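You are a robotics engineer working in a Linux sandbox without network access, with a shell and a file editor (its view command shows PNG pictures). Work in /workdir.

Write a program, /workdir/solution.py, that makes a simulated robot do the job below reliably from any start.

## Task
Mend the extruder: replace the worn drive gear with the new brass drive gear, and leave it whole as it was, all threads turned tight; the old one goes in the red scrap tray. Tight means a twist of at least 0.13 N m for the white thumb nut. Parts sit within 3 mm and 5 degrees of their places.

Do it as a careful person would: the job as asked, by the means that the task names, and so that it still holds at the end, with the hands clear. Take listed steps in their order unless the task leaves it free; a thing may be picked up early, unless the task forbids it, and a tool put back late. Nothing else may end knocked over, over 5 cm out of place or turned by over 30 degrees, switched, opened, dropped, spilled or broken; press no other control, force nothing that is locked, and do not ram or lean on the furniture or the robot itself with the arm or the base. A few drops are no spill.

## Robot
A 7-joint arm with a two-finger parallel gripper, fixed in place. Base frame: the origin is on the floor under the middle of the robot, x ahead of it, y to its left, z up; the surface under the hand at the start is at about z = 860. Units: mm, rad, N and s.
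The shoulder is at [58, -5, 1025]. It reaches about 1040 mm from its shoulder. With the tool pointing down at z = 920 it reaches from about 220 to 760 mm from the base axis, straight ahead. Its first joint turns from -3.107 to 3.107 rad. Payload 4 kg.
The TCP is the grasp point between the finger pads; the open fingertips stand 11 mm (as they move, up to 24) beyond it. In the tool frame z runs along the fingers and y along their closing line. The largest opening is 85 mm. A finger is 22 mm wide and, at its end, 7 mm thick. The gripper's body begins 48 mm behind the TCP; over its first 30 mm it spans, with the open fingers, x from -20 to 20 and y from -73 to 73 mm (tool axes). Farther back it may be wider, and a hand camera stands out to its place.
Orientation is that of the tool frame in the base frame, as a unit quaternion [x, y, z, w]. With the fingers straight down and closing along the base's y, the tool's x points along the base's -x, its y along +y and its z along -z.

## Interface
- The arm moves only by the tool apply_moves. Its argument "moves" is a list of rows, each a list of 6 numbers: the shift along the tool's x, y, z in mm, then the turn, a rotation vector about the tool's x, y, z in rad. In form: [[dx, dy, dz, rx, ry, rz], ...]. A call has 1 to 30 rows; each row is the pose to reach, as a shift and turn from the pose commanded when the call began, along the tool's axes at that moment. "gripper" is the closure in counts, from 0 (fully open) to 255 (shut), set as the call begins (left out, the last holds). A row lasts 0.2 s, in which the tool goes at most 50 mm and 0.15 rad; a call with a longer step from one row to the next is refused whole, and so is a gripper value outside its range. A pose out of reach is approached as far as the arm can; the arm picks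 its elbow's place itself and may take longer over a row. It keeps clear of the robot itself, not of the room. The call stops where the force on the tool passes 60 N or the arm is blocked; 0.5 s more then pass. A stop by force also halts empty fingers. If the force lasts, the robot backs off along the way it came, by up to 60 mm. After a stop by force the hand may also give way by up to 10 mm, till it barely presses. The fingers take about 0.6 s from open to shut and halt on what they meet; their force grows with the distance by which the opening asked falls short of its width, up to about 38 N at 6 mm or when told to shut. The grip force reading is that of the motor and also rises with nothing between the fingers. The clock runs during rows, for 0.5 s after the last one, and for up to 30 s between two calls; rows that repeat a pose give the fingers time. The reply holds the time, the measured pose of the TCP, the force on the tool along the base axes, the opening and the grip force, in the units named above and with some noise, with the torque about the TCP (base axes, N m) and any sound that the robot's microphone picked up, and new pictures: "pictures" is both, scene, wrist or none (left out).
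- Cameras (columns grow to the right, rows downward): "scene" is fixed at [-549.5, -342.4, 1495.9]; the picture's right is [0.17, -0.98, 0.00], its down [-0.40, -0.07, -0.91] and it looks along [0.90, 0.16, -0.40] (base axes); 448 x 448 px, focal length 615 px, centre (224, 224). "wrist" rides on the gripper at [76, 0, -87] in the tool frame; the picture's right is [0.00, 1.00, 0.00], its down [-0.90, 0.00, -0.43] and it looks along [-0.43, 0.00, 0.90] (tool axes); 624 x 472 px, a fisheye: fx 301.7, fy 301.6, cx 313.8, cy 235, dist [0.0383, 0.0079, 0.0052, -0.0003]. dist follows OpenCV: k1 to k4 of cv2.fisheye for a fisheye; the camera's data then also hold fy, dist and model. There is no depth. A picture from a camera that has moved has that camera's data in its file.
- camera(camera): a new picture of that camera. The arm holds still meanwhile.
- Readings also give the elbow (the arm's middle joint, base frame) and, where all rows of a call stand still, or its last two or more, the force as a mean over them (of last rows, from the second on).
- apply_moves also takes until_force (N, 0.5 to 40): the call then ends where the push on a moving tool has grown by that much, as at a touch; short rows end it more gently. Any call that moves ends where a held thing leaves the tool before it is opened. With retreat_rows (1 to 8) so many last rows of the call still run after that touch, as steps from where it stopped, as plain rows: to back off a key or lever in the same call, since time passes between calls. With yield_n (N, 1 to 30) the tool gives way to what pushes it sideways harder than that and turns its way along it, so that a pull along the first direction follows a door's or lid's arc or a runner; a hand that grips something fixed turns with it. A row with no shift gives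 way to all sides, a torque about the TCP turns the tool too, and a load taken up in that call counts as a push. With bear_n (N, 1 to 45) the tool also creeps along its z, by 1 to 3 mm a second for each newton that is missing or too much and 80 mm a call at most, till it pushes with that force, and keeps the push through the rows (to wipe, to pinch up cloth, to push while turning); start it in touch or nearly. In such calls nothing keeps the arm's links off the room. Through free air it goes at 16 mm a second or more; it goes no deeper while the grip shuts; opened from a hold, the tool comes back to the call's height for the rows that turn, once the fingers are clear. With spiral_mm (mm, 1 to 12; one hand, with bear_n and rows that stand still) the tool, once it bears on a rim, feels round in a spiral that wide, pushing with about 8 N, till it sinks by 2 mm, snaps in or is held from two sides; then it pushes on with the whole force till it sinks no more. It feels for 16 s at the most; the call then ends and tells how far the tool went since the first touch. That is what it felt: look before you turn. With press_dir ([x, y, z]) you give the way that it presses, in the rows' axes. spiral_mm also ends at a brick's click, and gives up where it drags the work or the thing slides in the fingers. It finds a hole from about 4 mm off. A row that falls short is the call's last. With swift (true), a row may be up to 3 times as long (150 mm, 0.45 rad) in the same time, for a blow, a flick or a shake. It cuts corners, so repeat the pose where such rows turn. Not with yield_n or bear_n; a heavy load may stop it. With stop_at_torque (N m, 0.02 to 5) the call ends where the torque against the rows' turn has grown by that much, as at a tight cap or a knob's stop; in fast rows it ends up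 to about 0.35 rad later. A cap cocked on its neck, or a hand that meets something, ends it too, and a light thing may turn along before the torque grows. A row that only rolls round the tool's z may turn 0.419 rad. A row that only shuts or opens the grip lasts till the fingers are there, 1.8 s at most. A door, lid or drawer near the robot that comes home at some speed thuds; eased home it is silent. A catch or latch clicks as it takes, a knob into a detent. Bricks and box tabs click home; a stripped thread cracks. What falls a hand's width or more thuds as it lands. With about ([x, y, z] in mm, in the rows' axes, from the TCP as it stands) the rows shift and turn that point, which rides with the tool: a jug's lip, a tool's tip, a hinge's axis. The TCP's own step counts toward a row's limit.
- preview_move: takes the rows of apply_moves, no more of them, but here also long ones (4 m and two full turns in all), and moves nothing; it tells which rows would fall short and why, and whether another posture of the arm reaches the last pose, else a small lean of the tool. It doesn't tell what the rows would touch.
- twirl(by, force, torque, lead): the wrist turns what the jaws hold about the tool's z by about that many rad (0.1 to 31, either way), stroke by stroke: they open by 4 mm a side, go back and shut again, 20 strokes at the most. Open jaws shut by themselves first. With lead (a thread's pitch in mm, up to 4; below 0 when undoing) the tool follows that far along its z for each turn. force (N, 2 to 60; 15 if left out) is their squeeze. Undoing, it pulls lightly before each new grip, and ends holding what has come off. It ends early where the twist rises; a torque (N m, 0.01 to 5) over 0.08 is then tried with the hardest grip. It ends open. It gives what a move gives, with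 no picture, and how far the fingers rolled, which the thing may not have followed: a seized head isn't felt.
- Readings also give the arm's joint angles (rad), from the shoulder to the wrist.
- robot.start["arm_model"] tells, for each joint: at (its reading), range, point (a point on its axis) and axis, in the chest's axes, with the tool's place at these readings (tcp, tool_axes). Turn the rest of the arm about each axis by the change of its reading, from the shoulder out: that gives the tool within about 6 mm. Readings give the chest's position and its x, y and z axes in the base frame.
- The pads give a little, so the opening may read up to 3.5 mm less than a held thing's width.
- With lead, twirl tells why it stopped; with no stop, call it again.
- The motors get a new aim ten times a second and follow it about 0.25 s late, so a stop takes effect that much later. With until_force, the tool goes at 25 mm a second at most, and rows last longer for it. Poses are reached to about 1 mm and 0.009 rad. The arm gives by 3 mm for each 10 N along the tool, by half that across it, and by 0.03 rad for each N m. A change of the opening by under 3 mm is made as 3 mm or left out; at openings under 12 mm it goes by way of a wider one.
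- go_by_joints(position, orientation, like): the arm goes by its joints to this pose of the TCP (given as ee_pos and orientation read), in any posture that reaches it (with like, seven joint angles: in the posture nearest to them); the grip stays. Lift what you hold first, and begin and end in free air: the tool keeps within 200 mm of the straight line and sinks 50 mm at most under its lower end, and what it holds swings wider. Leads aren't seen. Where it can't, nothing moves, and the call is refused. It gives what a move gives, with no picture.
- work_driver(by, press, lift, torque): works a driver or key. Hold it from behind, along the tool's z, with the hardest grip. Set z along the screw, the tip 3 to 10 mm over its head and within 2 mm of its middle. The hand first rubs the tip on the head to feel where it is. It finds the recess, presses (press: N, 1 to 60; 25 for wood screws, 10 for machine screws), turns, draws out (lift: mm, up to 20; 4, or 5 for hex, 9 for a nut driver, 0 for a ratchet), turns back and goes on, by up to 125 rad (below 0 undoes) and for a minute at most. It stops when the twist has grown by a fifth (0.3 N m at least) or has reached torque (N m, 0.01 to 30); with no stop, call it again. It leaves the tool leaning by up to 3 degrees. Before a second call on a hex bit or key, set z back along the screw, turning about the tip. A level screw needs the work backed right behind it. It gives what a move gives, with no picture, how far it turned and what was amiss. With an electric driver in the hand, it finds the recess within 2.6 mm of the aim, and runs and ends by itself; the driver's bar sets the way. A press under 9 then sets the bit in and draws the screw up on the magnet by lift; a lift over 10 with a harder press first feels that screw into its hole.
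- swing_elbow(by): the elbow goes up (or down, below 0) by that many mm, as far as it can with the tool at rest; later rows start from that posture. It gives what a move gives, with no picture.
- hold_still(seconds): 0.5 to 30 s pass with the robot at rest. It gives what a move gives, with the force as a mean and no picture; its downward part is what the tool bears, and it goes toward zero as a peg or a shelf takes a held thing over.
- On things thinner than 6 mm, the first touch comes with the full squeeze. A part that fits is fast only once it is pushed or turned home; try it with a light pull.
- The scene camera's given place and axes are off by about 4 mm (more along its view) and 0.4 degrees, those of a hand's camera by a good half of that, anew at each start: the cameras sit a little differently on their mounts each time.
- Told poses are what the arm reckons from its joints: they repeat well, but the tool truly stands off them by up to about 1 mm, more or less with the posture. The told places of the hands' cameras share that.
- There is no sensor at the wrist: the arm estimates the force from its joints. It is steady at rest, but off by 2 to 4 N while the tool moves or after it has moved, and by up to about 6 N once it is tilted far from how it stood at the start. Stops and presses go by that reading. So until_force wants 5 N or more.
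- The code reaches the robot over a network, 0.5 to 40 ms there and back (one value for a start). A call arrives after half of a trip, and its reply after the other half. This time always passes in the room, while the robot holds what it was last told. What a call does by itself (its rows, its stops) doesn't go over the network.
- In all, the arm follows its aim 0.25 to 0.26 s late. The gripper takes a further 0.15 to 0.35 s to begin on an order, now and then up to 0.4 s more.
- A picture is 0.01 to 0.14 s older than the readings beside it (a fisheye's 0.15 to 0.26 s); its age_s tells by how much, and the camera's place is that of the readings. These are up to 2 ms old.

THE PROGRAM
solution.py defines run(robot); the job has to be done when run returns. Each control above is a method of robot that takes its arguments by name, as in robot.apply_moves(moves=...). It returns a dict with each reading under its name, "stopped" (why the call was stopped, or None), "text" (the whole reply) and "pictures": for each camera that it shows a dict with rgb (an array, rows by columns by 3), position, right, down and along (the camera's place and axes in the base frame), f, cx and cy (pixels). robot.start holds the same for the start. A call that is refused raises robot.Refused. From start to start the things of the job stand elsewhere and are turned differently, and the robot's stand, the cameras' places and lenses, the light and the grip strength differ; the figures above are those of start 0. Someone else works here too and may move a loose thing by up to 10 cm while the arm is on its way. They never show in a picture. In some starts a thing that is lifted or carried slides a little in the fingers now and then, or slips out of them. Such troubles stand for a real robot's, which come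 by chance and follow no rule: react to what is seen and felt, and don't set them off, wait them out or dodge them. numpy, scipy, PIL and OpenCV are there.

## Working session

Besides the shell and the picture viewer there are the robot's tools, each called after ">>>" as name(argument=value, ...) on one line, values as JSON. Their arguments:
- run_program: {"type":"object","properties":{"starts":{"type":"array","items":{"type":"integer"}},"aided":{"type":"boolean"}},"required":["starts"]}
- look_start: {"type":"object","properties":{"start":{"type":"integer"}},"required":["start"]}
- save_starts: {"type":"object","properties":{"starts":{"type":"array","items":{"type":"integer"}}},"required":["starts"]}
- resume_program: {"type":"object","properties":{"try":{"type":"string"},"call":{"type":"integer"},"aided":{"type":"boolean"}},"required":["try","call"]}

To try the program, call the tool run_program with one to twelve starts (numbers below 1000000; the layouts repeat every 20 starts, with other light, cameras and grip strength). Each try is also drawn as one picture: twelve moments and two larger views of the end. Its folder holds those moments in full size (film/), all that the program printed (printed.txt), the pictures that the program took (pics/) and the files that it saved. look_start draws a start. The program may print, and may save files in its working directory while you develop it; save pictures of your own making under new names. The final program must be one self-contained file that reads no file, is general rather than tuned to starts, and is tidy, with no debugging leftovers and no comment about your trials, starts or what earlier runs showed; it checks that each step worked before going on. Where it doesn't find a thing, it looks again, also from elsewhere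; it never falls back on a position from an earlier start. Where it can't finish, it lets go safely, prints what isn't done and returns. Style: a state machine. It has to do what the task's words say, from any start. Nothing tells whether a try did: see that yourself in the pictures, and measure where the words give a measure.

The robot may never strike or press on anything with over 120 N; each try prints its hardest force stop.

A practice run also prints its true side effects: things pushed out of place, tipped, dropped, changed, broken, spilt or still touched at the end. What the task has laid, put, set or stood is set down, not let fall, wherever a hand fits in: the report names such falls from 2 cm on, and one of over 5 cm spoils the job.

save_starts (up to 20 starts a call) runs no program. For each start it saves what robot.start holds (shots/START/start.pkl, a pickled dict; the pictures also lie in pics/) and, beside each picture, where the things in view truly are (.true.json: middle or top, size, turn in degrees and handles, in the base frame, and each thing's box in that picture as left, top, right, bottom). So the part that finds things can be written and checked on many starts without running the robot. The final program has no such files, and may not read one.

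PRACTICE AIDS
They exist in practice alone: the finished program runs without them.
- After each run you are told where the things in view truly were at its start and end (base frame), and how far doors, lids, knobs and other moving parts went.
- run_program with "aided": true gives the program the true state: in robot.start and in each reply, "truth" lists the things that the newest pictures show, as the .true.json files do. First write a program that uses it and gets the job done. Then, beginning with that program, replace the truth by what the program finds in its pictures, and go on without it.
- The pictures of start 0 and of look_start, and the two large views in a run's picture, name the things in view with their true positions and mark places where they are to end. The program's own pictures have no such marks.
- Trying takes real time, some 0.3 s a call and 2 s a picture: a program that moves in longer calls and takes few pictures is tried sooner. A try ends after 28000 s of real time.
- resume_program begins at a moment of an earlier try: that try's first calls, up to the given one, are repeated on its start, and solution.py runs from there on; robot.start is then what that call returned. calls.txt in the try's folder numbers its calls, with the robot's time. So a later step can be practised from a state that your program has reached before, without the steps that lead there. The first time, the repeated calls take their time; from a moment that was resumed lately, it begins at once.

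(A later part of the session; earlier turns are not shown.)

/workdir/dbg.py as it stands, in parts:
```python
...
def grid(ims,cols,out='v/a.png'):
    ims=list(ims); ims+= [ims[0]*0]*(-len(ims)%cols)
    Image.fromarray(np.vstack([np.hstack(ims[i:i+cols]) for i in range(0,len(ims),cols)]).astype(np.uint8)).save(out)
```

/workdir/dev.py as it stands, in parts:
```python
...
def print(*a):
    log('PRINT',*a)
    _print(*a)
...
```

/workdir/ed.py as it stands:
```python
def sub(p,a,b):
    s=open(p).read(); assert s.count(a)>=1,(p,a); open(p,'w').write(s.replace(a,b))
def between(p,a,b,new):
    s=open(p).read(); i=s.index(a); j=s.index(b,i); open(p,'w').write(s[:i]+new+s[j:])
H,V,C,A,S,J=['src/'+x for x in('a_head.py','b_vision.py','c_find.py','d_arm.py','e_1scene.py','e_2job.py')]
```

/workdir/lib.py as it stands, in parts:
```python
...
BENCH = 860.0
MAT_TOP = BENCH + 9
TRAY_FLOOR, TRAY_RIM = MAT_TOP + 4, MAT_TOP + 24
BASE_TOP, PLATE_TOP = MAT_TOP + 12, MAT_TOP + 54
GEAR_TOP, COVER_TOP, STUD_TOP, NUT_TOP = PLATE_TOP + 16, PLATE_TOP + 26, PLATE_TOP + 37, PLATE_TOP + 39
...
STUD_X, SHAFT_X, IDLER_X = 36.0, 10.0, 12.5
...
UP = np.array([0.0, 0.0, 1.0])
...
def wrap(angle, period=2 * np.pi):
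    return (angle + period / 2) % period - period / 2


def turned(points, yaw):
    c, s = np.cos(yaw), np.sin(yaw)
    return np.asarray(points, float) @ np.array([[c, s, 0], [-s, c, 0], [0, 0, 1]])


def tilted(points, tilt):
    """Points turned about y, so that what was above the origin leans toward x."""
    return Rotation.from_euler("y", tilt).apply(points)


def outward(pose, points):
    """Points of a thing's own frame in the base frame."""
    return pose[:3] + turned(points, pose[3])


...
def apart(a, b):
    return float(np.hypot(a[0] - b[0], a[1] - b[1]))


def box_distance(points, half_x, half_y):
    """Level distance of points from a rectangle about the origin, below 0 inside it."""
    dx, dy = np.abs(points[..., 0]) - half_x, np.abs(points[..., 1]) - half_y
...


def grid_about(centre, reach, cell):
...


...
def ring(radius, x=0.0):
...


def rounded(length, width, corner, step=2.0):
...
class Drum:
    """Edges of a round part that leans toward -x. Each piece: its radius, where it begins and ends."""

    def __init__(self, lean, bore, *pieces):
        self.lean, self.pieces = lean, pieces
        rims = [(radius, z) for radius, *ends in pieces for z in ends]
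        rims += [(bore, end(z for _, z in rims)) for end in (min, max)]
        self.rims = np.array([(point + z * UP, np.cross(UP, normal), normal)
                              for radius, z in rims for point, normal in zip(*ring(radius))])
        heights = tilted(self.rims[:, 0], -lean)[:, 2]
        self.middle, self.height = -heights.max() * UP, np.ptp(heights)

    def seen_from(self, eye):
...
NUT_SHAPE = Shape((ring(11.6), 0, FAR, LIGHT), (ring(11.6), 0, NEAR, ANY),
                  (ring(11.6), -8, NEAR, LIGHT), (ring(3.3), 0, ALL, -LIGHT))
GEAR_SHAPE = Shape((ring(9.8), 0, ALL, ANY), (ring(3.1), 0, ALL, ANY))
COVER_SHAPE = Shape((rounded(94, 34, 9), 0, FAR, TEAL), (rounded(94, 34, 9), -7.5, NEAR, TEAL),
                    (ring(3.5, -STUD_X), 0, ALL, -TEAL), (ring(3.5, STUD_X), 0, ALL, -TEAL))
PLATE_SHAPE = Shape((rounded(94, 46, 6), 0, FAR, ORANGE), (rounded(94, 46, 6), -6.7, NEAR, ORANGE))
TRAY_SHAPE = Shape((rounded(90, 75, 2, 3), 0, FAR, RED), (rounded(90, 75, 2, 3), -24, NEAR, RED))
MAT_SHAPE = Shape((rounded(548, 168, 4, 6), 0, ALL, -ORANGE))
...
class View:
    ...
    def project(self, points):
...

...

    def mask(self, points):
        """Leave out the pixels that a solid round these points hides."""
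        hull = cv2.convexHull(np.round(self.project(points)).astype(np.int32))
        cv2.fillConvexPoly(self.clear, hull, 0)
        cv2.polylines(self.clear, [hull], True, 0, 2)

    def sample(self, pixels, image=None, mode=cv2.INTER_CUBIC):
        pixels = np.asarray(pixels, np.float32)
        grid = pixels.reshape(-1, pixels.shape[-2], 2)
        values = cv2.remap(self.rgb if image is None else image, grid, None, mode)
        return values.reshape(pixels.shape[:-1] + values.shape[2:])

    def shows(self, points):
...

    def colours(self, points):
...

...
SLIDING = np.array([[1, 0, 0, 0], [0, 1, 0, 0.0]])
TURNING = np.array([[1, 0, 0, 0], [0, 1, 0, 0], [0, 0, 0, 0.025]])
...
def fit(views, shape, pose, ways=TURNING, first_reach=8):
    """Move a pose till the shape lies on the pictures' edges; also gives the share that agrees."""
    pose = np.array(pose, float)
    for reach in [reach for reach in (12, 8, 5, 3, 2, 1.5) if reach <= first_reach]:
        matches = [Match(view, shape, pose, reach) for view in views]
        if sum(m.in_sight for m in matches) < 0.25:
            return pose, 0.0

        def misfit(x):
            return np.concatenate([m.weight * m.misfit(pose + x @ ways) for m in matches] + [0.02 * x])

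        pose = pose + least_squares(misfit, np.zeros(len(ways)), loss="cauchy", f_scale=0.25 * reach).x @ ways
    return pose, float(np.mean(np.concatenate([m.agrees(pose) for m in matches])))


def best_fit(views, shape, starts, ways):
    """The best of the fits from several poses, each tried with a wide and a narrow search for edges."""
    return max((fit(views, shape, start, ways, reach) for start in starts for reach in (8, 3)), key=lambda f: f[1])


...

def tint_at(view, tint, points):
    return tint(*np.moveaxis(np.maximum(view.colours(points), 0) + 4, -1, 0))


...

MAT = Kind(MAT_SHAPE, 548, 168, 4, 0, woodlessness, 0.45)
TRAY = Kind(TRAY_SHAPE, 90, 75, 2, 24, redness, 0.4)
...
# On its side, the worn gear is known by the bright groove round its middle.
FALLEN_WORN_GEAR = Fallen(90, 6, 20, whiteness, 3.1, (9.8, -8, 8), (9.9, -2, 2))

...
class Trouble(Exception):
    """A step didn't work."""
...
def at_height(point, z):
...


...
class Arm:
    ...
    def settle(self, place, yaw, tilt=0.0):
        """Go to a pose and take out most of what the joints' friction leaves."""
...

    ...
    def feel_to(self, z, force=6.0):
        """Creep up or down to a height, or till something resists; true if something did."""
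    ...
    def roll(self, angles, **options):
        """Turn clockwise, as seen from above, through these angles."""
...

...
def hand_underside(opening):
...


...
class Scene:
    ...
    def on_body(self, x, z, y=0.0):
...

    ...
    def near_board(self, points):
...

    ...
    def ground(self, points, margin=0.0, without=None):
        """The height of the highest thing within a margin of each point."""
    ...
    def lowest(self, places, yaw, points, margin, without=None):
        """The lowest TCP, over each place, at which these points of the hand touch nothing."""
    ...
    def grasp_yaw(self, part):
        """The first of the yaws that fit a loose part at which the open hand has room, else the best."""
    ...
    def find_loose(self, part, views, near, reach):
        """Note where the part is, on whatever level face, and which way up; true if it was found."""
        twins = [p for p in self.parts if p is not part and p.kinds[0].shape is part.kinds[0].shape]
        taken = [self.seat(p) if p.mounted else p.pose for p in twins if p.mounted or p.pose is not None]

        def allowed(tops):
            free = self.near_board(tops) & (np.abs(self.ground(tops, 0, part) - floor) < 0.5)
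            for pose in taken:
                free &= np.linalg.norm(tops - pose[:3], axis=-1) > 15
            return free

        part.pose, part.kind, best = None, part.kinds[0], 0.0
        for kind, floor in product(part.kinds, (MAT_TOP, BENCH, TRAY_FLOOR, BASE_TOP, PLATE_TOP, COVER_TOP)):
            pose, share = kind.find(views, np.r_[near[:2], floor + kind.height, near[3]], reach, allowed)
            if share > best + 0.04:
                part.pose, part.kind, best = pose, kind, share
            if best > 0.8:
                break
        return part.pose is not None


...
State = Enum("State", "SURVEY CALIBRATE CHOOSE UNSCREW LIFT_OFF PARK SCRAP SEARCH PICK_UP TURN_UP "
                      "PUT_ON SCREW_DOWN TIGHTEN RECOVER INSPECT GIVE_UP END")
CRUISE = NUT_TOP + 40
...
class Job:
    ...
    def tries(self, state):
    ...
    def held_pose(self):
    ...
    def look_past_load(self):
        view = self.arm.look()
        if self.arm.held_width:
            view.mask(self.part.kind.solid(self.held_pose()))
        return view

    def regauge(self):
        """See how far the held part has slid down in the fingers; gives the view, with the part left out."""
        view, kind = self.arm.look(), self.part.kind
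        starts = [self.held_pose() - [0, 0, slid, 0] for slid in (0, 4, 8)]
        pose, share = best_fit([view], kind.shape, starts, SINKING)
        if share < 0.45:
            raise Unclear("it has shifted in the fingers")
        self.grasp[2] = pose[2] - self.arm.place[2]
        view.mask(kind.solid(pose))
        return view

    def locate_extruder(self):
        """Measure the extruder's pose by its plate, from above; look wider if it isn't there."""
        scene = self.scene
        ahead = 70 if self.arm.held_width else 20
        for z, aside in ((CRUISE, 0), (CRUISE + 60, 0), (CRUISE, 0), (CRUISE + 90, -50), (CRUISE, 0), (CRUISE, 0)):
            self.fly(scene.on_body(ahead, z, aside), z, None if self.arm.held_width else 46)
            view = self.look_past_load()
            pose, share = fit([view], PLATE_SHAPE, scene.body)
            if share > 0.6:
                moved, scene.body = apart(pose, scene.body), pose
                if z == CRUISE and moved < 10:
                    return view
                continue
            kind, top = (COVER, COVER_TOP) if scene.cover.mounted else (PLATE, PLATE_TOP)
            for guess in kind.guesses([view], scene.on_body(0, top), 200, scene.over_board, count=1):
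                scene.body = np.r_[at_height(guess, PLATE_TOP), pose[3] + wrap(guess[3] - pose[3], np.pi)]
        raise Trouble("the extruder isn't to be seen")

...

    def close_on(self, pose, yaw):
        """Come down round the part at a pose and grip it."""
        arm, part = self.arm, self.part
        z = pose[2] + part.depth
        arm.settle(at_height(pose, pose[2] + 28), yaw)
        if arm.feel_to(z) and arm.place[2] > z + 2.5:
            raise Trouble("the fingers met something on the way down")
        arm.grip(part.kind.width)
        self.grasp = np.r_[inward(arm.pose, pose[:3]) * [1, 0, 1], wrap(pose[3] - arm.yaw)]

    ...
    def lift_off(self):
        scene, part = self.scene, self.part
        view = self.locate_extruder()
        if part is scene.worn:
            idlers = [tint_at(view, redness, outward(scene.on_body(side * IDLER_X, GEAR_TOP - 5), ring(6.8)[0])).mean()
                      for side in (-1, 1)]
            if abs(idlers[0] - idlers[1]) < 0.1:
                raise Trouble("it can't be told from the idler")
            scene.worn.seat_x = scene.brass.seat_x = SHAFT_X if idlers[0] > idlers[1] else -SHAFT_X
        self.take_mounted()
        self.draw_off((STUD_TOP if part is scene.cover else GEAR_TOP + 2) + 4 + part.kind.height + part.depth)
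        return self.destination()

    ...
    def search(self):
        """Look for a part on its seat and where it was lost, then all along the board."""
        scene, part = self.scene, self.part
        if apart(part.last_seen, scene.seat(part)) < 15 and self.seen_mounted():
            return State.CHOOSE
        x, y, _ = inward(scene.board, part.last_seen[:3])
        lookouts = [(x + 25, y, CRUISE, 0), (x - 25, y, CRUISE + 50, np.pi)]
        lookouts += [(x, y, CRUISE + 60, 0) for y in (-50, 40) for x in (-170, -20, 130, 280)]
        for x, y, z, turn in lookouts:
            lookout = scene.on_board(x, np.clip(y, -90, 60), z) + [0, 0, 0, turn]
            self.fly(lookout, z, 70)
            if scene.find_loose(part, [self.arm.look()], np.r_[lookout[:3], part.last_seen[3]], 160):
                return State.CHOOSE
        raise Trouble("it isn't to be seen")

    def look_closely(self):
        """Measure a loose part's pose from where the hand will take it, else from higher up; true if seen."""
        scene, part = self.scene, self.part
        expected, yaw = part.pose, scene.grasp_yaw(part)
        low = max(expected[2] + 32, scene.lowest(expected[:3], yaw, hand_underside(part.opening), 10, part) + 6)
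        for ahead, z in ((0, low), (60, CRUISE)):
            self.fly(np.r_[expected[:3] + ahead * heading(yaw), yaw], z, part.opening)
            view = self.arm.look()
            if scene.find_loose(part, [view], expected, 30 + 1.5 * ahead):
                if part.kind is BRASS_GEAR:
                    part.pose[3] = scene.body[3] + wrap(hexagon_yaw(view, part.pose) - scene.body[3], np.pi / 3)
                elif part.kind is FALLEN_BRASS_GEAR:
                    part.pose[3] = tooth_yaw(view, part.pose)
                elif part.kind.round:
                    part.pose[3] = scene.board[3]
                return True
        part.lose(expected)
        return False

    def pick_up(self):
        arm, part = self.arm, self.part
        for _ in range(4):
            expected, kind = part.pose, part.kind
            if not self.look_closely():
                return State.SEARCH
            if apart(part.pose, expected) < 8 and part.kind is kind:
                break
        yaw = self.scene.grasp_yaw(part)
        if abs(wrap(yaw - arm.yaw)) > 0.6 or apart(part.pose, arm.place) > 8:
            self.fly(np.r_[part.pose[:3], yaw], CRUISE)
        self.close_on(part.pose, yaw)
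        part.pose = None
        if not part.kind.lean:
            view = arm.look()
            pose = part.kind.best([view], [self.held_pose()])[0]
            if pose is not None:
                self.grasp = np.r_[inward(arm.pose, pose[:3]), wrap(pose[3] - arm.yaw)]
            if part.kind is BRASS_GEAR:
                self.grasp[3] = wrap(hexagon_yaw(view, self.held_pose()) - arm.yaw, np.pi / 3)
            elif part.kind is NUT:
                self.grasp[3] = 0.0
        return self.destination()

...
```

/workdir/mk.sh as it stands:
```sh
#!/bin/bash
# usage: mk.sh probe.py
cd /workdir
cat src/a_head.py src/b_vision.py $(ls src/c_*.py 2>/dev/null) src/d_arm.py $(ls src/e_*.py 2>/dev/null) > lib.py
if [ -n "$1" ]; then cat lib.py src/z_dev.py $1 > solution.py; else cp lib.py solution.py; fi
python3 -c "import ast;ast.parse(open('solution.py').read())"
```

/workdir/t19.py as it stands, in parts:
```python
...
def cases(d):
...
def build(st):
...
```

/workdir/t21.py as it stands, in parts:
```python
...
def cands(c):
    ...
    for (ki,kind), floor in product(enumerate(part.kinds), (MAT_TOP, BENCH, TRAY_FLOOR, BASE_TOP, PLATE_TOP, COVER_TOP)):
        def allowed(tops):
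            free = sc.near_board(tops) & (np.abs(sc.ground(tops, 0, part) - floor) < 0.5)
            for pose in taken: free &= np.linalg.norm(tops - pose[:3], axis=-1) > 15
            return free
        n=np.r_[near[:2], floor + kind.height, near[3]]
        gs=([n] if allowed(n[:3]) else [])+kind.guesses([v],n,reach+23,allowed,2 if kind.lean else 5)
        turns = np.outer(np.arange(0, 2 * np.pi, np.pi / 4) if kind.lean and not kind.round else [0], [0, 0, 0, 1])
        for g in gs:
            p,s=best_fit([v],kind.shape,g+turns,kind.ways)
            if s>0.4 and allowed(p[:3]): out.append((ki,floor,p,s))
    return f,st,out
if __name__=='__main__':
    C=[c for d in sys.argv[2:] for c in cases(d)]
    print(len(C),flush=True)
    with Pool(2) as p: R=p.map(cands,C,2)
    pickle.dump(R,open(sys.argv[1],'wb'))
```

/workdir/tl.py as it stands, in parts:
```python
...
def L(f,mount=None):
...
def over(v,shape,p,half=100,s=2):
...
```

View /workdir/v/a.png

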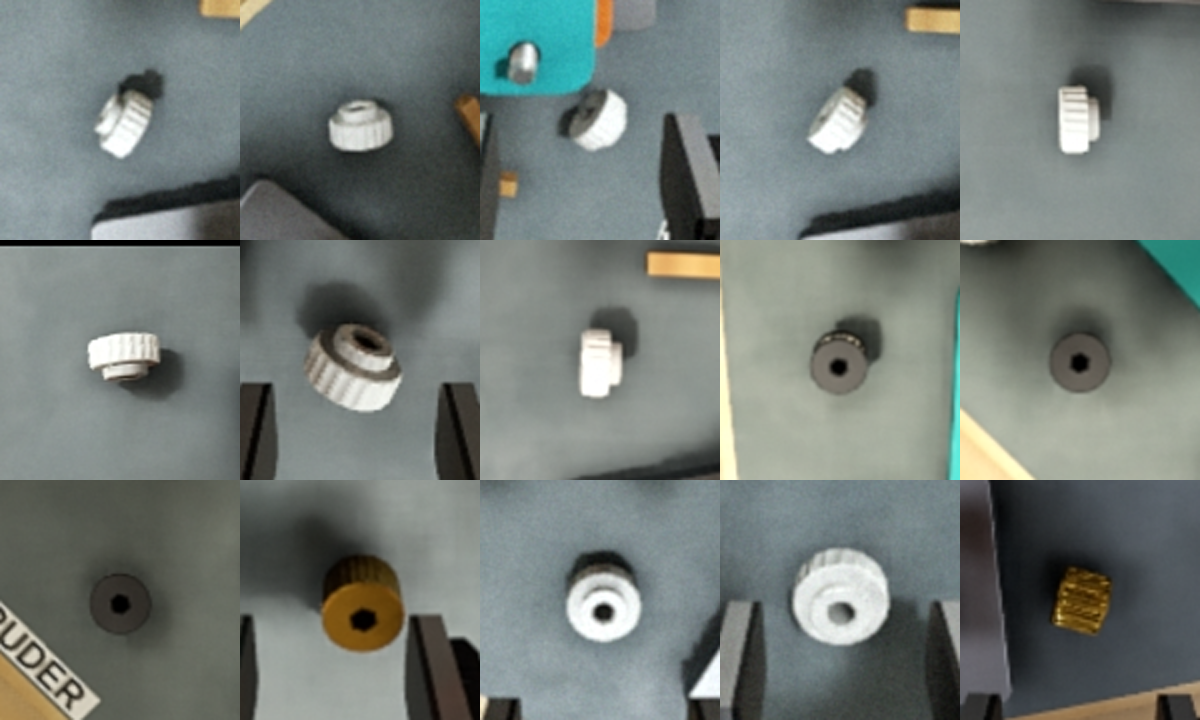

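```bash
cd /workdir && rm -rf src_v3 && cp -r src src_v3 && cat > e4.py <<'E'
from ed import *
between(V,'    def mask(self, points):','    def sample(','''    def silhouette(self, points):
        """The pixels that a solid round these points hides."""
        hull = cv2.convexHull(np.round(self.project(points)).astype(np.int32))
        return cv2.fillConvexPoly(np.zeros_like(self.clear), hull, 1)

    def mask(self, points):
        self.clear &= 1 - cv2.dilate(self.silhouette(points), None)

    def colours_about(self, points):
        """The colours on a solid round these points, and those in a band round it."""
        solid = self.silhouette(points)
        off = cv2.distanceTransform(1 - solid, cv2.DIST_L2, 3) / np.sqrt(solid.sum() + 1)
        return self.rgb[(solid & self.clear) > 0], self.rgb[(0.08 < off) & (off < 0.35) & (self.clear > 0)]

''')
sub(V,'''        heights = tilted(self.rims[:, 0], -lean)[:, 2]
        self.middle, self.height = -heights.max() * UP, np.ptp(heights)
''','''        points = tilted(self.rims[:, 0], -lean)
        self.middle, self.height = -points[:, 2].max() * UP, np.ptp(points[:, 2])
        self.hull = points + self.middle
''')
between(C,'def tint_at(','MAT = Kind(','''def tint_of(tint, colours):
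    return tint(*np.moveaxis(np.maximum(colours, 0) + 4, -1, 0))


class Kind:
    """How a thing looks: its edges, its size, and a tint that is stronger on it than round it.

    It counts as found where least_share of its edges show. A part is held with its top at depth under the TCP.
    """
    lean = 0.0

    def __init__(self, shape, length, width, corner, height, tint, contrast, least_share=0.55, depth=0.0):
        self.shape, self.length, self.width, self.corner, self.height = shape, length, width, corner, height
        self.tint = self.mark = tint
        self.contrast, self.least_share, self.depth = contrast, least_share, depth
        self.round = length == width
        self.ways = SLIDING if self.round else TURNING
        self.cell = float(np.clip(width / 20, 1.5, 4))
        outline = rounded(length + 2, width + 2, corner + 1, 6)[0]
        self.hull = np.vstack([outline, outline - height * UP])

    def distance(self, points):
        return box_distance(points, self.length / 2 - self.corner, self.width / 2 - self.corner) - self.corner

    def zones(self, yaw):
        """Two masks of cells: the thing's top face, and a band round it."""
        band = 4 * self.cell
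        cells = grid_about((0, 0, 0), np.hypot(self.length, self.width) / 2 + band, self.cell)
        distance = self.distance(turned(cells, -yaw))
        bore = self.round & (distance < 4 - self.corner)
        return (distance < -0.5) & ~bore, (distance > 1) & (distance < band)

    def salience(self, views, pose):
        """How much stronger the tint is on the thing than round it; a part of it may be in glare or shade."""
        on, about = (np.vstack(c) for c in zip(*(view.colours_about(outward(pose, self.hull)) for view in views)))
        if min(len(on), len(about)) < 30:
            return 0.0
        return np.percentile(tint_of(self.tint, on), 80) - np.percentile(tint_of(self.tint, about), 60)

    def best(self, views, guesses, least_share=0.55):
        """The exact pose of such a thing at one of the guesses, likest and nearest to the first, and its share."""
        turns = np.outer(np.arange(0, 2 * np.pi, np.pi / 4) if self.lean and not self.round else [0], [0, 0, 0, 1])
        fits = [best_fit(views, self.shape, guess + turns, self.ways) for guess in guesses]
        fits.sort(key=lambda f: apart(f[0], guesses[0]) / 150 - f[1])
        return next((f for f in fits if f[1] > least_share and self.salience(views, f[0]) > self.contrast), (None, 0.0))

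    def guesses(self, views, centre, reach, allowed=None, count=1):
        """Poses at the height of centre where the thing's mark has its outline, best first."""
        tops = grid_about(centre, reach, self.cell)
        points = tops - self.height / 2 * UP
        shown = np.array([view.shows(points) for view in views], np.float32)
        seen = shown.max(0)
        tint = sum(s * tint_of(self.mark, v.colours(points)) for s, v in zip(shown, views)) / np.maximum(shown.sum(0), 1)
        best, best_yaw = np.full(seen.shape, -9.0), np.zeros(seen.shape)
        for yaw in [0.0] if self.round else np.arange(0, np.pi, 5 * self.cell / max(self.length, self.width)):
            means = []
            for zone in self.zones(yaw):
                kernel = zone.astype(np.float32) / zone.sum()
                share = cv2.filter2D(seen, -1, kernel, borderType=cv2.BORDER_CONSTANT)
                total = cv2.filter2D(tint.astype(np.float32), -1, kernel, borderType=cv2.BORDER_CONSTANT)
                means.append(np.where(share > 0.55, total / np.maximum(share, 0.1), np.nan))
            score = np.nan_to_num(means[0] - means[1], nan=-9.0)
            best_yaw[score > best] = yaw
            best = np.maximum(best, score)
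        peaks = (best == ndimage.maximum_filter(best, int(0.6 * self.width / self.cell))) & (best > self.contrast / 2)
        poses = np.c_[tops[peaks], best_yaw[peaks]][np.argsort(-best[peaks])]
        return list(poses[allowed(poses[:, :3])] if allowed else poses)[:count]

    def find(self, views, near, reach, allowed):
        """The pose of such a thing within reach of a pose, at its height and turned most like it, and its share."""
        peaks = self.guesses(views, near, reach + max(self.length, self.width), allowed, 30)
        rated = sorted(((self.salience(views, peak), *peak) for peak in peaks), reverse=True)
        guesses = [near] if allowed(near[None, :3])[0] else []
        guesses += [np.array(peak) for salience, *peak in rated[:4] if salience > 0.7 * self.contrast]
        pose, share = self.best(views, guesses, self.least_share)
        if pose is None or not allowed(pose[None, :3])[0]:
            return None, 0.0
        if not self.lean:
            pose[3] = near[3] + wrap(pose[3] - near[3], np.pi)
        return pose, share


class Fallen(Kind):
    """How a round part looks that has fallen over. It is held by its middle, with the fingers off the floor."""

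    def __init__(self, drum, length, width, tint, least_share=0.6, mark=None):
        depth = max(drum.middle[2] + 18.5, 26 - drum.height)
        super().__init__(drum, length, width, min(length, width) / 2, drum.height, tint, 0.5, least_share, depth)
        self.lean, self.hull, self.mark = drum.lean, drum.hull, mark or tint


''')
between(C,'MAT = Kind(','\x00' if False else 'FALLEN_WORN_GEAR = ','''MAT = Kind(MAT_SHAPE, 548, 168, 4, 0, woodlessness, 0.9)
TRAY = Kind(TRAY_SHAPE, 90, 75, 2, 24, redness, 0.7)
PLATE = Kind(PLATE_SHAPE, 94, 46, 6, 8, orangeness, 0.6)
COVER = Kind(COVER_SHAPE, 94, 34, 9, 8, tealness, 0.6, depth=16.0)
NUT = Kind(NUT_SHAPE, 23, 23, 11.5, 13, whiteness, 0.25, least_share=0.74, depth=14.5)
BRASS_GEAR = Kind(GEAR_SHAPE, 20, 20, 10, 16, brassiness, 0.25, least_share=0.68, depth=11.0)
WORN_GEAR = Kind(GEAR_SHAPE, 20, 20, 10, 16, darkness, 0.2, least_share=0.7, depth=11.5)
FALLEN_NUTS = [Fallen(Drum(degrees, 3.3, (11.6, -4, 4), (7, -9, -4)), length, 23, whiteness)
               for degrees, length in ((27, 22), (47, 19), (90, 10), (180, 23))]
FALLEN_BRASS_GEAR = Fallen(Drum(90, 3.1, (9.6, -7.7, 7.7)), 16, 20, brassiness, least_share=0.45)
# On its side, the worn gear is spotted by the bright groove round its middle.
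''')
sub(C,'FALLEN_WORN_GEAR = Fallen(90, 6, 20, whiteness, 3.1, (9.8, -8, 8), (9.9, -2, 2))','FALLEN_WORN_GEAR = Fallen(Drum(90, 3.1, (9.8, -8, 8), (9.9, -2, 2)), 6, 20, darkness, mark=whiteness)')
sub(V,'''    def __init__(self, lean, bore, *pieces):
        self.lean, self.pieces = lean, pieces
''','''    def __init__(self, degrees, bore, *pieces):
        self.lean, self.pieces = np.radians(degrees), pieces
''')
sub(V,'points = tilted(self.rims[:, 0], -lean)','points = tilted(self.rims[:, 0], -self.lean)')
sub(J,'view.mask(self.part.kind.solid(self.held_pose()))','view.mask(outward(self.held_pose(), self.part.kind.hull))')
sub(J,'view.mask(kind.solid(pose))','view.mask(outward(pose, kind.hull))')
sub(J,', scene.over_board, count=1)',', scene.over_board)')
sub(J,', count=1)',')')
sub(J,'''            idlers = [tint_at(view, redness, outward(scene.on_body(side * IDLER_X, GEAR_TOP - 5), ring(6.8)[0])).mean()
                      for side in (-1, 1)]
''','''            rings = [outward(scene.on_body(side * IDLER_X, GEAR_TOP - 5), ring(6.8)[0]) for side in (-1, 1)]
            idlers = tint_of(redness, view.colours(rings)).mean(1)
''')
between(S,'        def allowed(tops):','        return part.pose is not None','''        def allowed(tops):
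            free = self.near_board(tops) & (np.abs(self.ground(tops, 0, part) - floor) < 0.5)
            for pose in taken:
                free &= np.linalg.norm(tops - pose[:3], axis=-1) > 15
            rays = np.array([np.linspace(tops, view.place, 30) for view in views])
            return free & (self.ground(rays, 0, part) < rays[..., 2]).all(1).any(0)

        part.pose, part.kind, best = None, part.kinds[0], 0.0
        for kind, floor in product(part.kinds, (MAT_TOP, BENCH, TRAY_FLOOR, BASE_TOP, PLATE_TOP, COVER_TOP)):
            # A fallen nut's faint edges would also fit the room's floor, beyond the rim of the bench.
            if best < 0.8 and not (kind in FALLEN_NUTS and floor == BENCH):
                pose, share = kind.find(views, np.r_[near[:2], floor + kind.height, near[3]], reach, allowed)
                score = share - 0.04 * (kind.lean > 0) - 0.04 * (floor != MAT_TOP)
                if score > best:
                    part.pose, part.kind, best = pose, kind, score
''')
between(J,'    def close_on(self','        if arm.feel_to(z) and','''    def close_on(self, pose, yaw, clear=0.0):
        """Come down round the part at a pose, by feel from over it or from a height that is clear, and grip it."""
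        arm, part = self.arm, self.part
        z = pose[2] + part.depth
        arm.settle(at_height(pose, max(pose[2] + 28, clear)), yaw)
''')
between(J,'    def look_closely(self):','        for ahead, z in','''    def clear_over(self, yaw):
        """The lowest height over the loose part to which the open hand may go without feeling its way."""
        part = self.part
        return self.scene.lowest(part.pose[:3], yaw, hand_underside(part.opening), 10, part) + 6

    def look_closely(self):
        """Measure a loose part's pose from where the hand will take it, else from higher up; true if seen."""
        scene, part = self.scene, self.part
        expected, yaw = part.pose, scene.grasp_yaw(part)
        low = max(expected[2] + 32, self.clear_over(yaw))
''')
sub(J,'''                break
        yaw = self.scene.grasp_yaw(part)
''','''                break
        if apart(part.pose, expected) >= 8:
            raise Trouble("it is seen somewhere else each time")
        yaw = self.scene.grasp_yaw(part)
''')
sub(J,'self.close_on(part.pose, yaw)','self.close_on(part.pose, yaw, self.clear_over(yaw))')
E
python3 e4.py && ./mk.sh && python3 lint.py; grep -n "tint_at\|\.solid\|stands_out\|\.patch" src/*.py; time OMP_NUM_THREADS=1 python3 t19.py runs/020_start* runs/018_start4{4,5,6,8}
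```

```text
undefined set()
unused {'turn_up', 'search', 'unscrew', 'inspect', 'choose', 'recover', 'scrap', '_', 'calibrate', 'lift_off', 'tighten', 'pick_up', 'screw_down', 'put_on', 'give_up', 'survey'}
own attrs undefined set()
long [434] 1378
('brass', 'close', 'fallen', 'ok') 6
('brass', 'close', 'up', 'POSTURE') 1
('brass', 'close', 'up', 'ok') 23
('brass', 'far', 'fallen', 'ok') 6
('brass', 'far', 'up', 'FALSE') 1
('brass', 'far', 'up', 'ok') 33
('nut', 'close', 'fallen', 'MISS') 5
('nut', 'close', 'fallen', 'POSTURE') 2
('nut', 'close', 'fallen', 'none') 11
('nut', 'close', 'fallen', 'ok') 14
('nut', 'close', 'up', 'ok') 16
('nut', 'far', '-', 'FALSE') 1
('nut', 'far', '-', 'none') 1
('nut', 'far', 'fallen', 'FALSE') 1
('nut', 'far', 'fallen', 'MISS') 3
('nut', 'far', 'fallen', 'POSTURE') 4
('nut', 'far', 'fallen', 'none') 1
('nut', 'far', 'fallen', 'ok') 20
('nut', 'far', 'up', 'ok') 30
('worn', 'close', '-', 'none') 4
('worn', 'close', 'fallen', 'ok') 8
('worn', 'close', 'up', 'none') 1
('worn', 'close', 'up', 'ok') 6
('worn', 'far', '-', 'none') 1
('worn', 'far', 'fallen', 'ok') 6
('worn', 'far', 'up', 'MISS') 3
('worn', 'far', 'up', 'none') 1
('worn', 'far', 'up', 'ok') 5
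020_start50/127.pkl nut far 90 POSTURE 47 [ 419.8 -132.4  891.5   89.2] 3.5 10.5
020_start50/131.pkl nut close 90 MISS 0 None None 1.5
020_start50/139.pkl nut close 90 MISS 0 None None 4.2
020_start50/152.pkl nut close 90 MISS 0 None None 4.2
020_start50/157.pkl nut far 90 MISS 0 None None 9.3
020_start50/172.pkl nut far 90 MISS 0 None None 11.2
020_start50/185.pkl nut far 90 POSTURE 47 [ 419.  -130.5  891.5  485.4] 1.5 7.7
020_start50/221.pkl nut far 90 FALSE 27 [465.5  -4.3 889.  204.9] 133.1 8.3
020_start50/276.pkl nut close 90 MISS 0 None None 3.7
020_start50/286.pkl nut close 90 MISS 0 None None 3.7
020_start50/315.pkl nut far 180 POSTURE 27 [ 416.  -127.8  889.   351.6] 5.1 11.5
020_start50/319.pkl nut close 180 POSTURE 27 [ 422.3 -129.8  889.   176.2] 1.5 4.1
020_start53/088.pkl nut far 90 POSTURE 27 [ 553.2 -228.   889.   307.6] 3.5 9.6
020_start53/102.pkl nut close 90 POSTURE 27 [ 552.7 -228.1  889.   302.4] 3.7 4.0
020_start54/112.pkl nut far 90 MISS 0 None None 12.7
020_start54/294.pkl brass close 0 POSTURE 90 [ 451.5 -378.1  888.2  376.9] 5.3 1.2
018_start44/144.pkl worn far 180 MISS 0 None None 5.7
018_start44/166.pkl worn far 180 MISS 0 None None 6.9
018_start46/057.pkl nut far None FALSE 90 [ 504.5 -151.   904.2  310.4] None 9.6
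018_start48/159.pkl worn far 180 MISS 0 None None 4.3
018_start48/214.pkl brass far 180 FALSE 90 [ 583.8 -149.5  942.2  512.1] 199.8 4.1
time 2.5700934579439254 15.0
real	4m39.902s
user	9m5.588s
sys	0m1.288s
```

```bash
cd /workdir && cat > t27.py <<'E'
from t19 import *
ims=[]
def get(f):
    d,n=f.split('/')
    c=[c for c in cases('runs/'+d) if c[0].endswith(n+'.pkl')][0]
    v=L(c[0]); sc,part=build(c[1]); part.mounted=False
    key='nut' if c[1]['part']<2 else part.name.split()[0]
    return v,sc,part,[t for t in v.truth if key in t['name'] and t['foot_top_z'][0]<880]
if __name__=='__main__':
  for f,ki in [('018_start44/144',0),('018_start44/166',0),('018_start48/159',0),('020_start54/294',0),('020_start54/112',3),('020_start50/157',3),('020_start50/185',3)]:
    v,sc,part,ts=get(f); t=ts[0]; k=part.kinds[ki]
    p=np.array([*t['centre'][:2],869+k.height,0])
    gs=k.guesses([v],p,180,lambda t:sc.near_board(t)&(sc.ground(t,0,part)==869),300)
    i=int(np.argmin([apart(g,p) for g in gs])); sal=[k.salience([v],g) for g in gs[:30]]
    print(f,'rank',i,len(gs),'off',(gs[i]-p)[:2],'sal',k.salience([v],gs[i]),np.sort(sal)[::-1][:6])
    for g in (p,gs[i]):
        print('   ',[(r,round(max(fit([v],k.shape,g+[0,0,0,y],k.ways,r)[1] for y in ([0] if k.round else np.arange(8)*np.pi/4)),2)) for r in (12,8,5,3)])
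    ims.append(over(v,k.shape,k.best([v],[p],0.1)[0],60,2))
  for f,ki,p in [('020_start50/221',1,[465.5,-4.3,889,204.9]),('018_start46/057',3,[504.5,-151,904.2,310.4]),('018_start48/214',1,[583.8,-149.5,942.2,512.1])]:
    v,sc,part,ts=get(f); k=part.kinds[ki]; p=np.array(p); p[3]=np.radians(p[3])
    print(f,fit([v],k.shape,p,k.ways,2)[1],k.salience([v],p)); ims.append(over(v,k.shape,p,60,2))
  grid(ims,5)
E
python3 t27.py
```

```text
018_start44/144 rank 0 31 off [6. 0.] sal 0.9426079 [1.19 1.17 1.   0.94 0.73 0.62]
    [(12, 0.34), (8, 0.93), (5, 0.91), (3, 0.91)]
    [(12, 0.41), (8, 0.42), (5, 0.43), (3, 0.2)]
018_start44/166 rank 2 28 off [6. 0.] sal 0.51380587 [1.29 0.91 0.86 0.8  0.8  0.79]
    [(12, 0.86), (8, 0.88), (5, 0.86), (3, 0.86)]
    [(12, 0.88), (8, 0.31), (5, 0.31), (3, 0.3)]
018_start48/159 rank 3 40 off [4.5 1.5] sal 0.49140763 [0.9  0.63 0.63 0.57 0.55 0.52]
    [(12, 0.19), (8, 0.84), (5, 0.84), (3, 0.83)]
    [(12, 0.83), (8, 0.83), (5, 0.26), (3, 0.28)]
020_start54/294 rank 0 5 off [0.  4.5] sal 1.0 [1.   0.63 0.4  0.29 0.15]
    [(12, 0.85), (8, 0.85), (5, 0.86), (3, 0.82)]
    [(12, 0.84), (8, 0.84), (5, 0.18), (3, 0.4)]
020_start54/112 rank 0 16 off [-1.5  0. ] sal 0.6476846 [0.81 0.74 0.65 0.64 0.6  0.28]
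    [(12, 0.57), (8, 0.58), (5, 0.57), (3, 0.57)]
    [(12, 0.57), (8, 0.59), (5, 0.58), (3, 0.57)]
020_start50/157 rank 1 13 off [-1.5  3. ] sal 0.7051716 [1.   0.71 0.44 0.42 0.28 0.19]
    [(12, 0.75), (8, 0.75), (5, 0.66), (3, 0.51)]
    [(12, 0.76), (8, 0.55), (5, 0.56), (3, 0.4)]
020_start50/185 rank 2 24 off [-3.   4.5] sal 0.6077137 [0.61 0.55 0.46 0.43 0.38 0.32]
    [(12, 0.66), (8, 0.66), (5, 0.68), (3, 0.73)]
    [(12, 0.69), (8, 0.72), (5, 0.48), (3, 0.44)]
020_start50/221 0.6746987951807228 0.81093025
018_start46/057 0.7254901960784313 0.70914745
018_start48/214 0.7019230769230769 0.8451686
```

View /workdir/v/a.png

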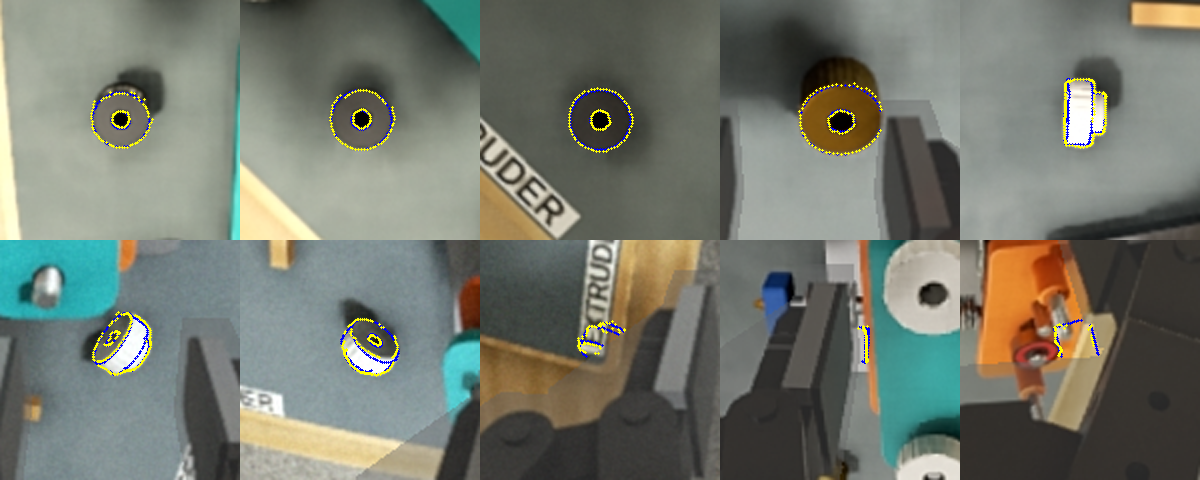

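```bash
cd /workdir && cat > e5.py <<'E'
from ed import *
sub(C,'''        self.hull = np.vstack([outline, outline - height * UP])
''','''        self.hull = np.vstack([outline, outline - height * UP])
        self.starts = np.vstack([np.zeros(4), 4 * SLIDING, -4 * SLIDING]) if self.round else np.zeros((1, 4))
''')
sub(C,'''        turns = np.outer(np.arange(0, 2 * np.pi, np.pi / 4) if self.lean and not self.round else [0], [0, 0, 0, 1])
        fits = [best_fit(views, self.shape, guess + turns, self.ways) for guess in guesses]
''','''        fits = [best_fit(views, self.shape, guess + self.starts, self.ways) for guess in guesses]
''')
sub(C,'''        self.lean, self.hull, self.mark = drum.lean, drum.hull, mark or tint
''','''        self.lean, self.hull, self.mark = drum.lean, drum.hull, mark or tint
        if not self.round:
            self.starts = np.outer(np.arange(8) * np.pi / 4, [0, 0, 0, 1])

    def salience(self, views, pose):
        in_full_view = any(view.shows(outward(pose, self.hull)).mean() > 0.85 for view in views)
        return super().salience(views, pose) if in_full_view else 0.0
''')
sub(C,'least_share=0.6, mark','least_share=0.55, mark')
sub(C,'''        tint = sum(s * tint_of(self.mark, v.colours(points)) for s, v in zip(shown, views)) / np.maximum(shown.sum(0), 1)
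''','''        tints = np.array([tint_of(self.mark, view.colours(points)) for view in views])
        tint = np.sum(shown * tints, 0) / np.maximum(shown.sum(0), 1)
''')
sub(V,'for reach in (8, 3)), key=lambda f: f[1])','for reach in (12, 4)), key=lambda f: f[1])')
sub(V,'(12, 8, 5, 3, 2, 1.5)','(12, 8, 5, 4, 3, 2, 1.5)') if False else None
sub(V,'for reach in (12, 4))','for reach in (12, 5))')
sub(J,'''        lookouts += [(x, y, CRUISE + 60, 0) for y in (-50, 40) for x in (-170, -20, 130, 280)]
        for x, y, z, turn in lookouts:
''','''        lookouts += sorted(product((-170, -20, 130, 280), (-50, 40), [CRUISE + 60], [0]), key=lambda p: apart(p, (x, y)))
        for x, y, z, turn in np.roll(lookouts, 1 - self.tries(State.SEARCH), axis=0):
''')
E
python3 e5.py && ./mk.sh && python3 lint.py; time OMP_NUM_THREADS=1 python3 t19.py runs/020_start* runs/018_start4{4,5,6,8}
```

```text
undefined set()
unused {'lift_off', 'turn_up', 'pick_up', 'inspect', 'put_on', 'recover', 'calibrate', 'survey', 'give_up', 'unscrew', 'scrap', 'choose', 'search', '_', 'screw_down', 'tighten'}
own attrs undefined set()
long [1192] 1385
('brass', 'close', 'fallen', 'ok') 6
('brass', 'close', 'up', 'ok') 24
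('brass', 'far', 'fallen', 'ok') 6
('brass', 'far', 'up', 'POSTURE') 1
('brass', 'far', 'up', 'ok') 33
('nut', 'close', 'fallen', 'FALSE') 2
('nut', 'close', 'fallen', 'MISS') 4
('nut', 'close', 'fallen', 'POSTURE') 1
('nut', 'close', 'fallen', 'none') 10
('nut', 'close', 'fallen', 'ok') 15
('nut', 'close', 'up', 'ok') 16
('nut', 'far', '-', 'FALSE') 1
('nut', 'far', '-', 'none') 1
('nut', 'far', 'fallen', 'FALSE') 2
('nut', 'far', 'fallen', 'MISS') 1
('nut', 'far', 'fallen', 'POSTURE') 4
('nut', 'far', 'fallen', 'none') 1
('nut', 'far', 'fallen', 'ok') 21
('nut', 'far', 'up', 'ok') 30
('worn', 'close', '-', 'none') 4
('worn', 'close', 'fallen', 'ok') 8
('worn', 'close', 'up', 'none') 1
('worn', 'close', 'up', 'ok') 6
('worn', 'far', '-', 'none') 1
('worn', 'far', 'fallen', 'ok') 6
('worn', 'far', 'up', 'MISS') 2
('worn', 'far', 'up', 'none') 1
('worn', 'far', 'up', 'ok') 6
020_start50/127.pkl nut far 90 POSTURE 47 [ 419.8 -132.4  891.5   89.3] 3.5 11.9
020_start50/131.pkl nut close 90 MISS 0 None None 1.7
020_start50/135.pkl nut far 90 FALSE 90 [428.4 -56.  892.2 135.3] 73.6 12.3
020_start50/139.pkl nut close 90 MISS 0 None None 4.7
020_start50/152.pkl nut close 90 MISS 0 None None 5.3
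020_start50/172.pkl nut far 90 MISS 0 None None 11.9
020_start50/185.pkl nut far 90 POSTURE 47 [ 419.  -130.5  891.5  485.7] 1.5 9.3
020_start50/189.pkl nut close 90 FALSE 27 [ 386.5 -277.3  901.   259.8] 151.8 4.0
020_start50/276.pkl nut close 90 FALSE 90 [ 404.  -178.3  904.2  413.7] 54.0 4.6
020_start50/286.pkl nut close 90 MISS 0 None None 3.6
020_start50/290.pkl nut far 90 FALSE 90 [428.5 -56.5 892.2 135.6] 72.5 11.7
020_start50/315.pkl nut far 180 POSTURE 27 [ 416.  -128.1  889.   337.1] 5.1 11.4
020_start53/088.pkl nut far 90 POSTURE 27 [ 553.2 -228.   889.   306.9] 3.5 10.0
020_start53/102.pkl nut close 90 POSTURE 47 [ 552.8 -228.1  891.5  308.5] 3.6 5.0
020_start54/057.pkl nut far None FALSE 90 [ 647.9 -140.8  892.2  134.7] None 9.7
018_start44/166.pkl worn far 180 MISS 0 None None 8.4
018_start45/169.pkl worn far 180 MISS 0 None None 7.5
018_start48/214.pkl brass far 180 POSTURE 90 [651.   37.2 888.2 159.6] 2.0 4.3
time 3.1289719626168226 18.1
real	5m37.463s
user	11m8.141s
sys	0m0.989s
```

```bash
cd /workdir && sed -i 's/least_share=0.55, mark/least_share=0.6, mark/; s/rated\[:4\]/rated[:3 if self.lean else 8]/' src/c_find.py && ./mk.sh && cat > t28.py <<'E'
from t27 import *
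for f,ki in [('018_start44/166',0),('018_start45/169',0),('018_start48/214',0)]:
    v,sc,part,ts=get(f); t=ts[0]; k=part.kinds[ki]
    p=np.array([*t['centre'][:2],869+k.height,0])
    gs=k.guesses([v],p,180,lambda t:sc.near_board(t)&(sc.ground(t,0,part)==869),300)
    i=int(np.argmin([apart(g,p) for g in gs])); sal=[k.salience([v],g) for g in gs[:30]]
    print(f,'rank',i,len(gs),'off',(gs[i]-p)[:2],'sal',k.salience([v],gs[i]),np.sort(sal)[::-1][:10])
    for g in (p,gs[i]):
        print('   ',[(r,round(max(fit([v],k.shape,g+y,k.ways,r)[1] for y in k.starts),2)) for r in (12,8,5,3)])
    print(sc.find_loose(part,[v],np.r_[v.tcp[:2]+[2,1],880,sc.board[3]],160),part.pose)
    ims.append(over(v,k.shape,k.best([v],[p],0.1)[0],60,2))
grid(ims,3)
E
python3 t28.py
```

```text
018_start44/166 rank 2 28 off [6. 0.] sal 0.51380587 [1.29 0.91 0.86 0.8  0.8  0.79 0.65 0.55 0.51 0.51]
    [(12, 0.88), (8, 0.88), (5, 0.88), (3, 0.89)]
    [(12, 0.88), (8, 0.88), (5, 0.88), (3, 0.88)]
False None
018_start45/169 rank 1 44 off [6. 0.] sal 0.6599951 [1.27 0.76 0.66 0.66 0.66 0.64 0.59 0.58 0.54 0.52]
    [(12, 0.86), (8, 0.86), (5, 0.88), (3, 0.89)]
    [(12, 0.86), (8, 0.86), (5, 0.86), (3, 0.86)]
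False None
018_start48/214 rank 0 9 off [-1.5 -1.5] sal 1.0 [1.   1.   1.   1.   1.   0.96 0.1  0.   0.  ]
    [(12, 0.96), (8, 0.96), (5, 0.95), (3, 0.96)]
    [(12, 0.96), (8, 0.96), (5, 0.96), (3, 0.96)]
True [649.6   38.6  885.     3.14]
```

View /workdir/v/a.png

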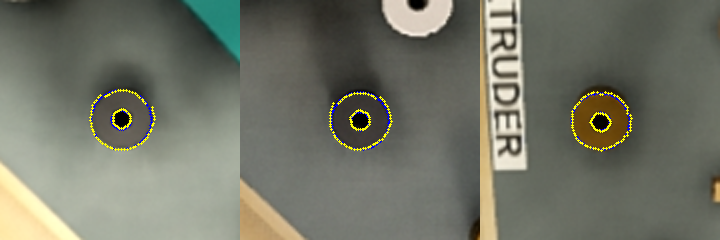

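```bash
cd /workdir && cat > e6.py <<'E'
from ed import *
between(C,'        rated = sorted(','        pose, share = self.best(views, guesses, self.least_share)','''        guesses = [near] if allowed(near[None, :3])[0] else []
        guesses += [peak for peak in peaks if self.salience(views, peak) > 0.7 * self.contrast][:3 if self.lean else 5]
''')
E
python3 e6.py && ./mk.sh && cat > t29.py <<'E'
from t27 import *
for f,ki in [('018_start44/166',0),('018_start45/169',0),('018_start48/159',0),('018_start44/144',0)]:
    v,sc,part,ts=get(f); t=ts[0]; k=part.kinds[ki]
    p=np.array([*t['centre'][:2],869+k.height,0])
    q=best_fit([v],k.shape,[p],k.ways)[0]
    on,ab=v.colours_about(outward(q,k.hull))
    print(f,k.salience([v],q),np.percentile(tint_of(darkness,on),[20,50,80,90,95]),np.percentile(tint_of(darkness,ab),[20,50,60,80]))
E
python3 t29.py
```

```text
018_start44/166 0.41397572 [-4.67 -4.53 -4.36 -4.03 -3.27] [-5.1  -4.85 -4.77 -4.54]
018_start45/169 0.6563659 [-4.23 -4.14 -3.91 -3.49 -2.64] [-4.73 -4.62 -4.56 -4.26]
018_start48/159 0.48242617 [-4.09 -4.03 -3.91 -3.67 -2.21] [-4.51 -4.43 -4.39 -4.33]
018_start44/144 0.60824776 [-4.85 -4.77 -4.45 -3.93 -3.61] [-5.14 -5.08 -5.06 -4.89]
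```

```bash
cd /workdir && cat > t29.py <<'E'
from t27 import *
for f,ki in [('018_start44/166',0),('018_start45/169',0),('018_start48/159',0),('018_start44/144',0)]:
    v,sc,part,ts=get(f); t=ts[0]; k=part.kinds[ki]
    print(f,t['centre'],sc.find_loose(part,[v],np.r_[v.tcp[:2]+[2,1],880,sc.board[3]],160),part.pose,part.kind.lean)
E
python3 t29.py
```

```text
018_start44/166 [498.0, -317.0, 877.0] True [ 497.19 -316.24  885.      3.14] 0.0
018_start45/169 [548.0, -197.0, 877.0] False None 0.0
018_start48/159 [651.0, 37.0, 877.0] True [650.42  37.02 885.     3.14] 0.0
018_start44/144 [498.0, -317.0, 877.0] True [ 497.04 -316.76  885.      3.14] 0.0
```

```bash
cd /workdir && cat > t29.py <<'E'
from t27 import *
import lib
bf=lib.best_fit
def b2(views,shape,starts,ways):
    r=bf(views,shape,starts,ways); print(P(starts[0]),P(r[0]),round(r[1],2)); return r
lib.best_fit=b2
for f,ki in [('018_start45/169',0)]:
    v,sc,part,ts=get(f); t=ts[0]; k=part.kinds[ki]; part.kinds=part.kinds[:1]
    print(v.tcp,[p.pose for p in sc.parts])
    print(f,t['centre'],sc.find_loose(part,[v],np.r_[v.tcp[:2]+[2,1],880,sc.board[3]],160),part.pose,part.kind.lean)
E
python3 t29.py
```

```text
[ 488.3 -197.9 1000.9] [array([728.01, -45.67, 882.  ,   3.14]), array([ 588.72, -216.27,  882.  ,   -2.37]), array([ 588.98, -278.52,  877.  ,   -2.37]), array([ 547.73, -197.59,  885.  ,    3.14]), array([ 502.31, -249.74,  885.  ,    3.14])]
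[ 490.3 -196.9  885.   224.4] [ 488.9 -197.9  885.   224.4] 0.17
[ 398.8 -357.4  885.     0. ] [ 398.7 -357.1  885.     0. ] 0.27
[ 553.3 -196.9  885.     0. ] [ 547.7 -197.5  885.     0. ] 0.86
[ 517.3 -244.9  885.     0. ] [ 502.7 -249.7  885.     0. ] 1.0
[ 491.8 -373.9  885.     0. ] [ 487.5 -370.9  885.     0. ] 0.39
[ 631.3 -241.9  885.     0. ] [ 631.5 -241.3  885.     0. ] 0.25
[ 470.8 -157.9  876.     0. ] [ 469.7 -163.7  876.     0. ] 0.44
[ 455.8 -177.4  876.     0. ] [ 455.9 -177.1  876.     0. ] 0.45
[ 488.8 -141.4  876.     0. ] [ 494.  -139.9  876.     0. ] 0.36
[ 511.3 -118.9  876.     0. ] [ 508.4 -119.3  876.     0. ] 0.57
[556.3 -73.9 876.    0. ] [558.9 -74.1 876.    0. ] 0.6
[ 449.8 -306.4  889.     0. ] [ 452.6 -295.1  889.     0. ] 0.42
[ 425.8 -373.9  889.     0. ] [ 418.3 -379.7  889.     0. ] 0.23
[ 430.3 -325.9  889.     0. ] [ 417.2 -322.7  889.     0. ] 0.31
[ 440.8 -315.4  889.     0. ] [ 434.  -308.2  889.     0. ] 0.31
[ 629.8 -175.9  897.     0. ] [ 626.2 -177.4  897.     0. ] 0.14
018_start45/169 [548.0, -197.0, 877.0] False None 0.0
```

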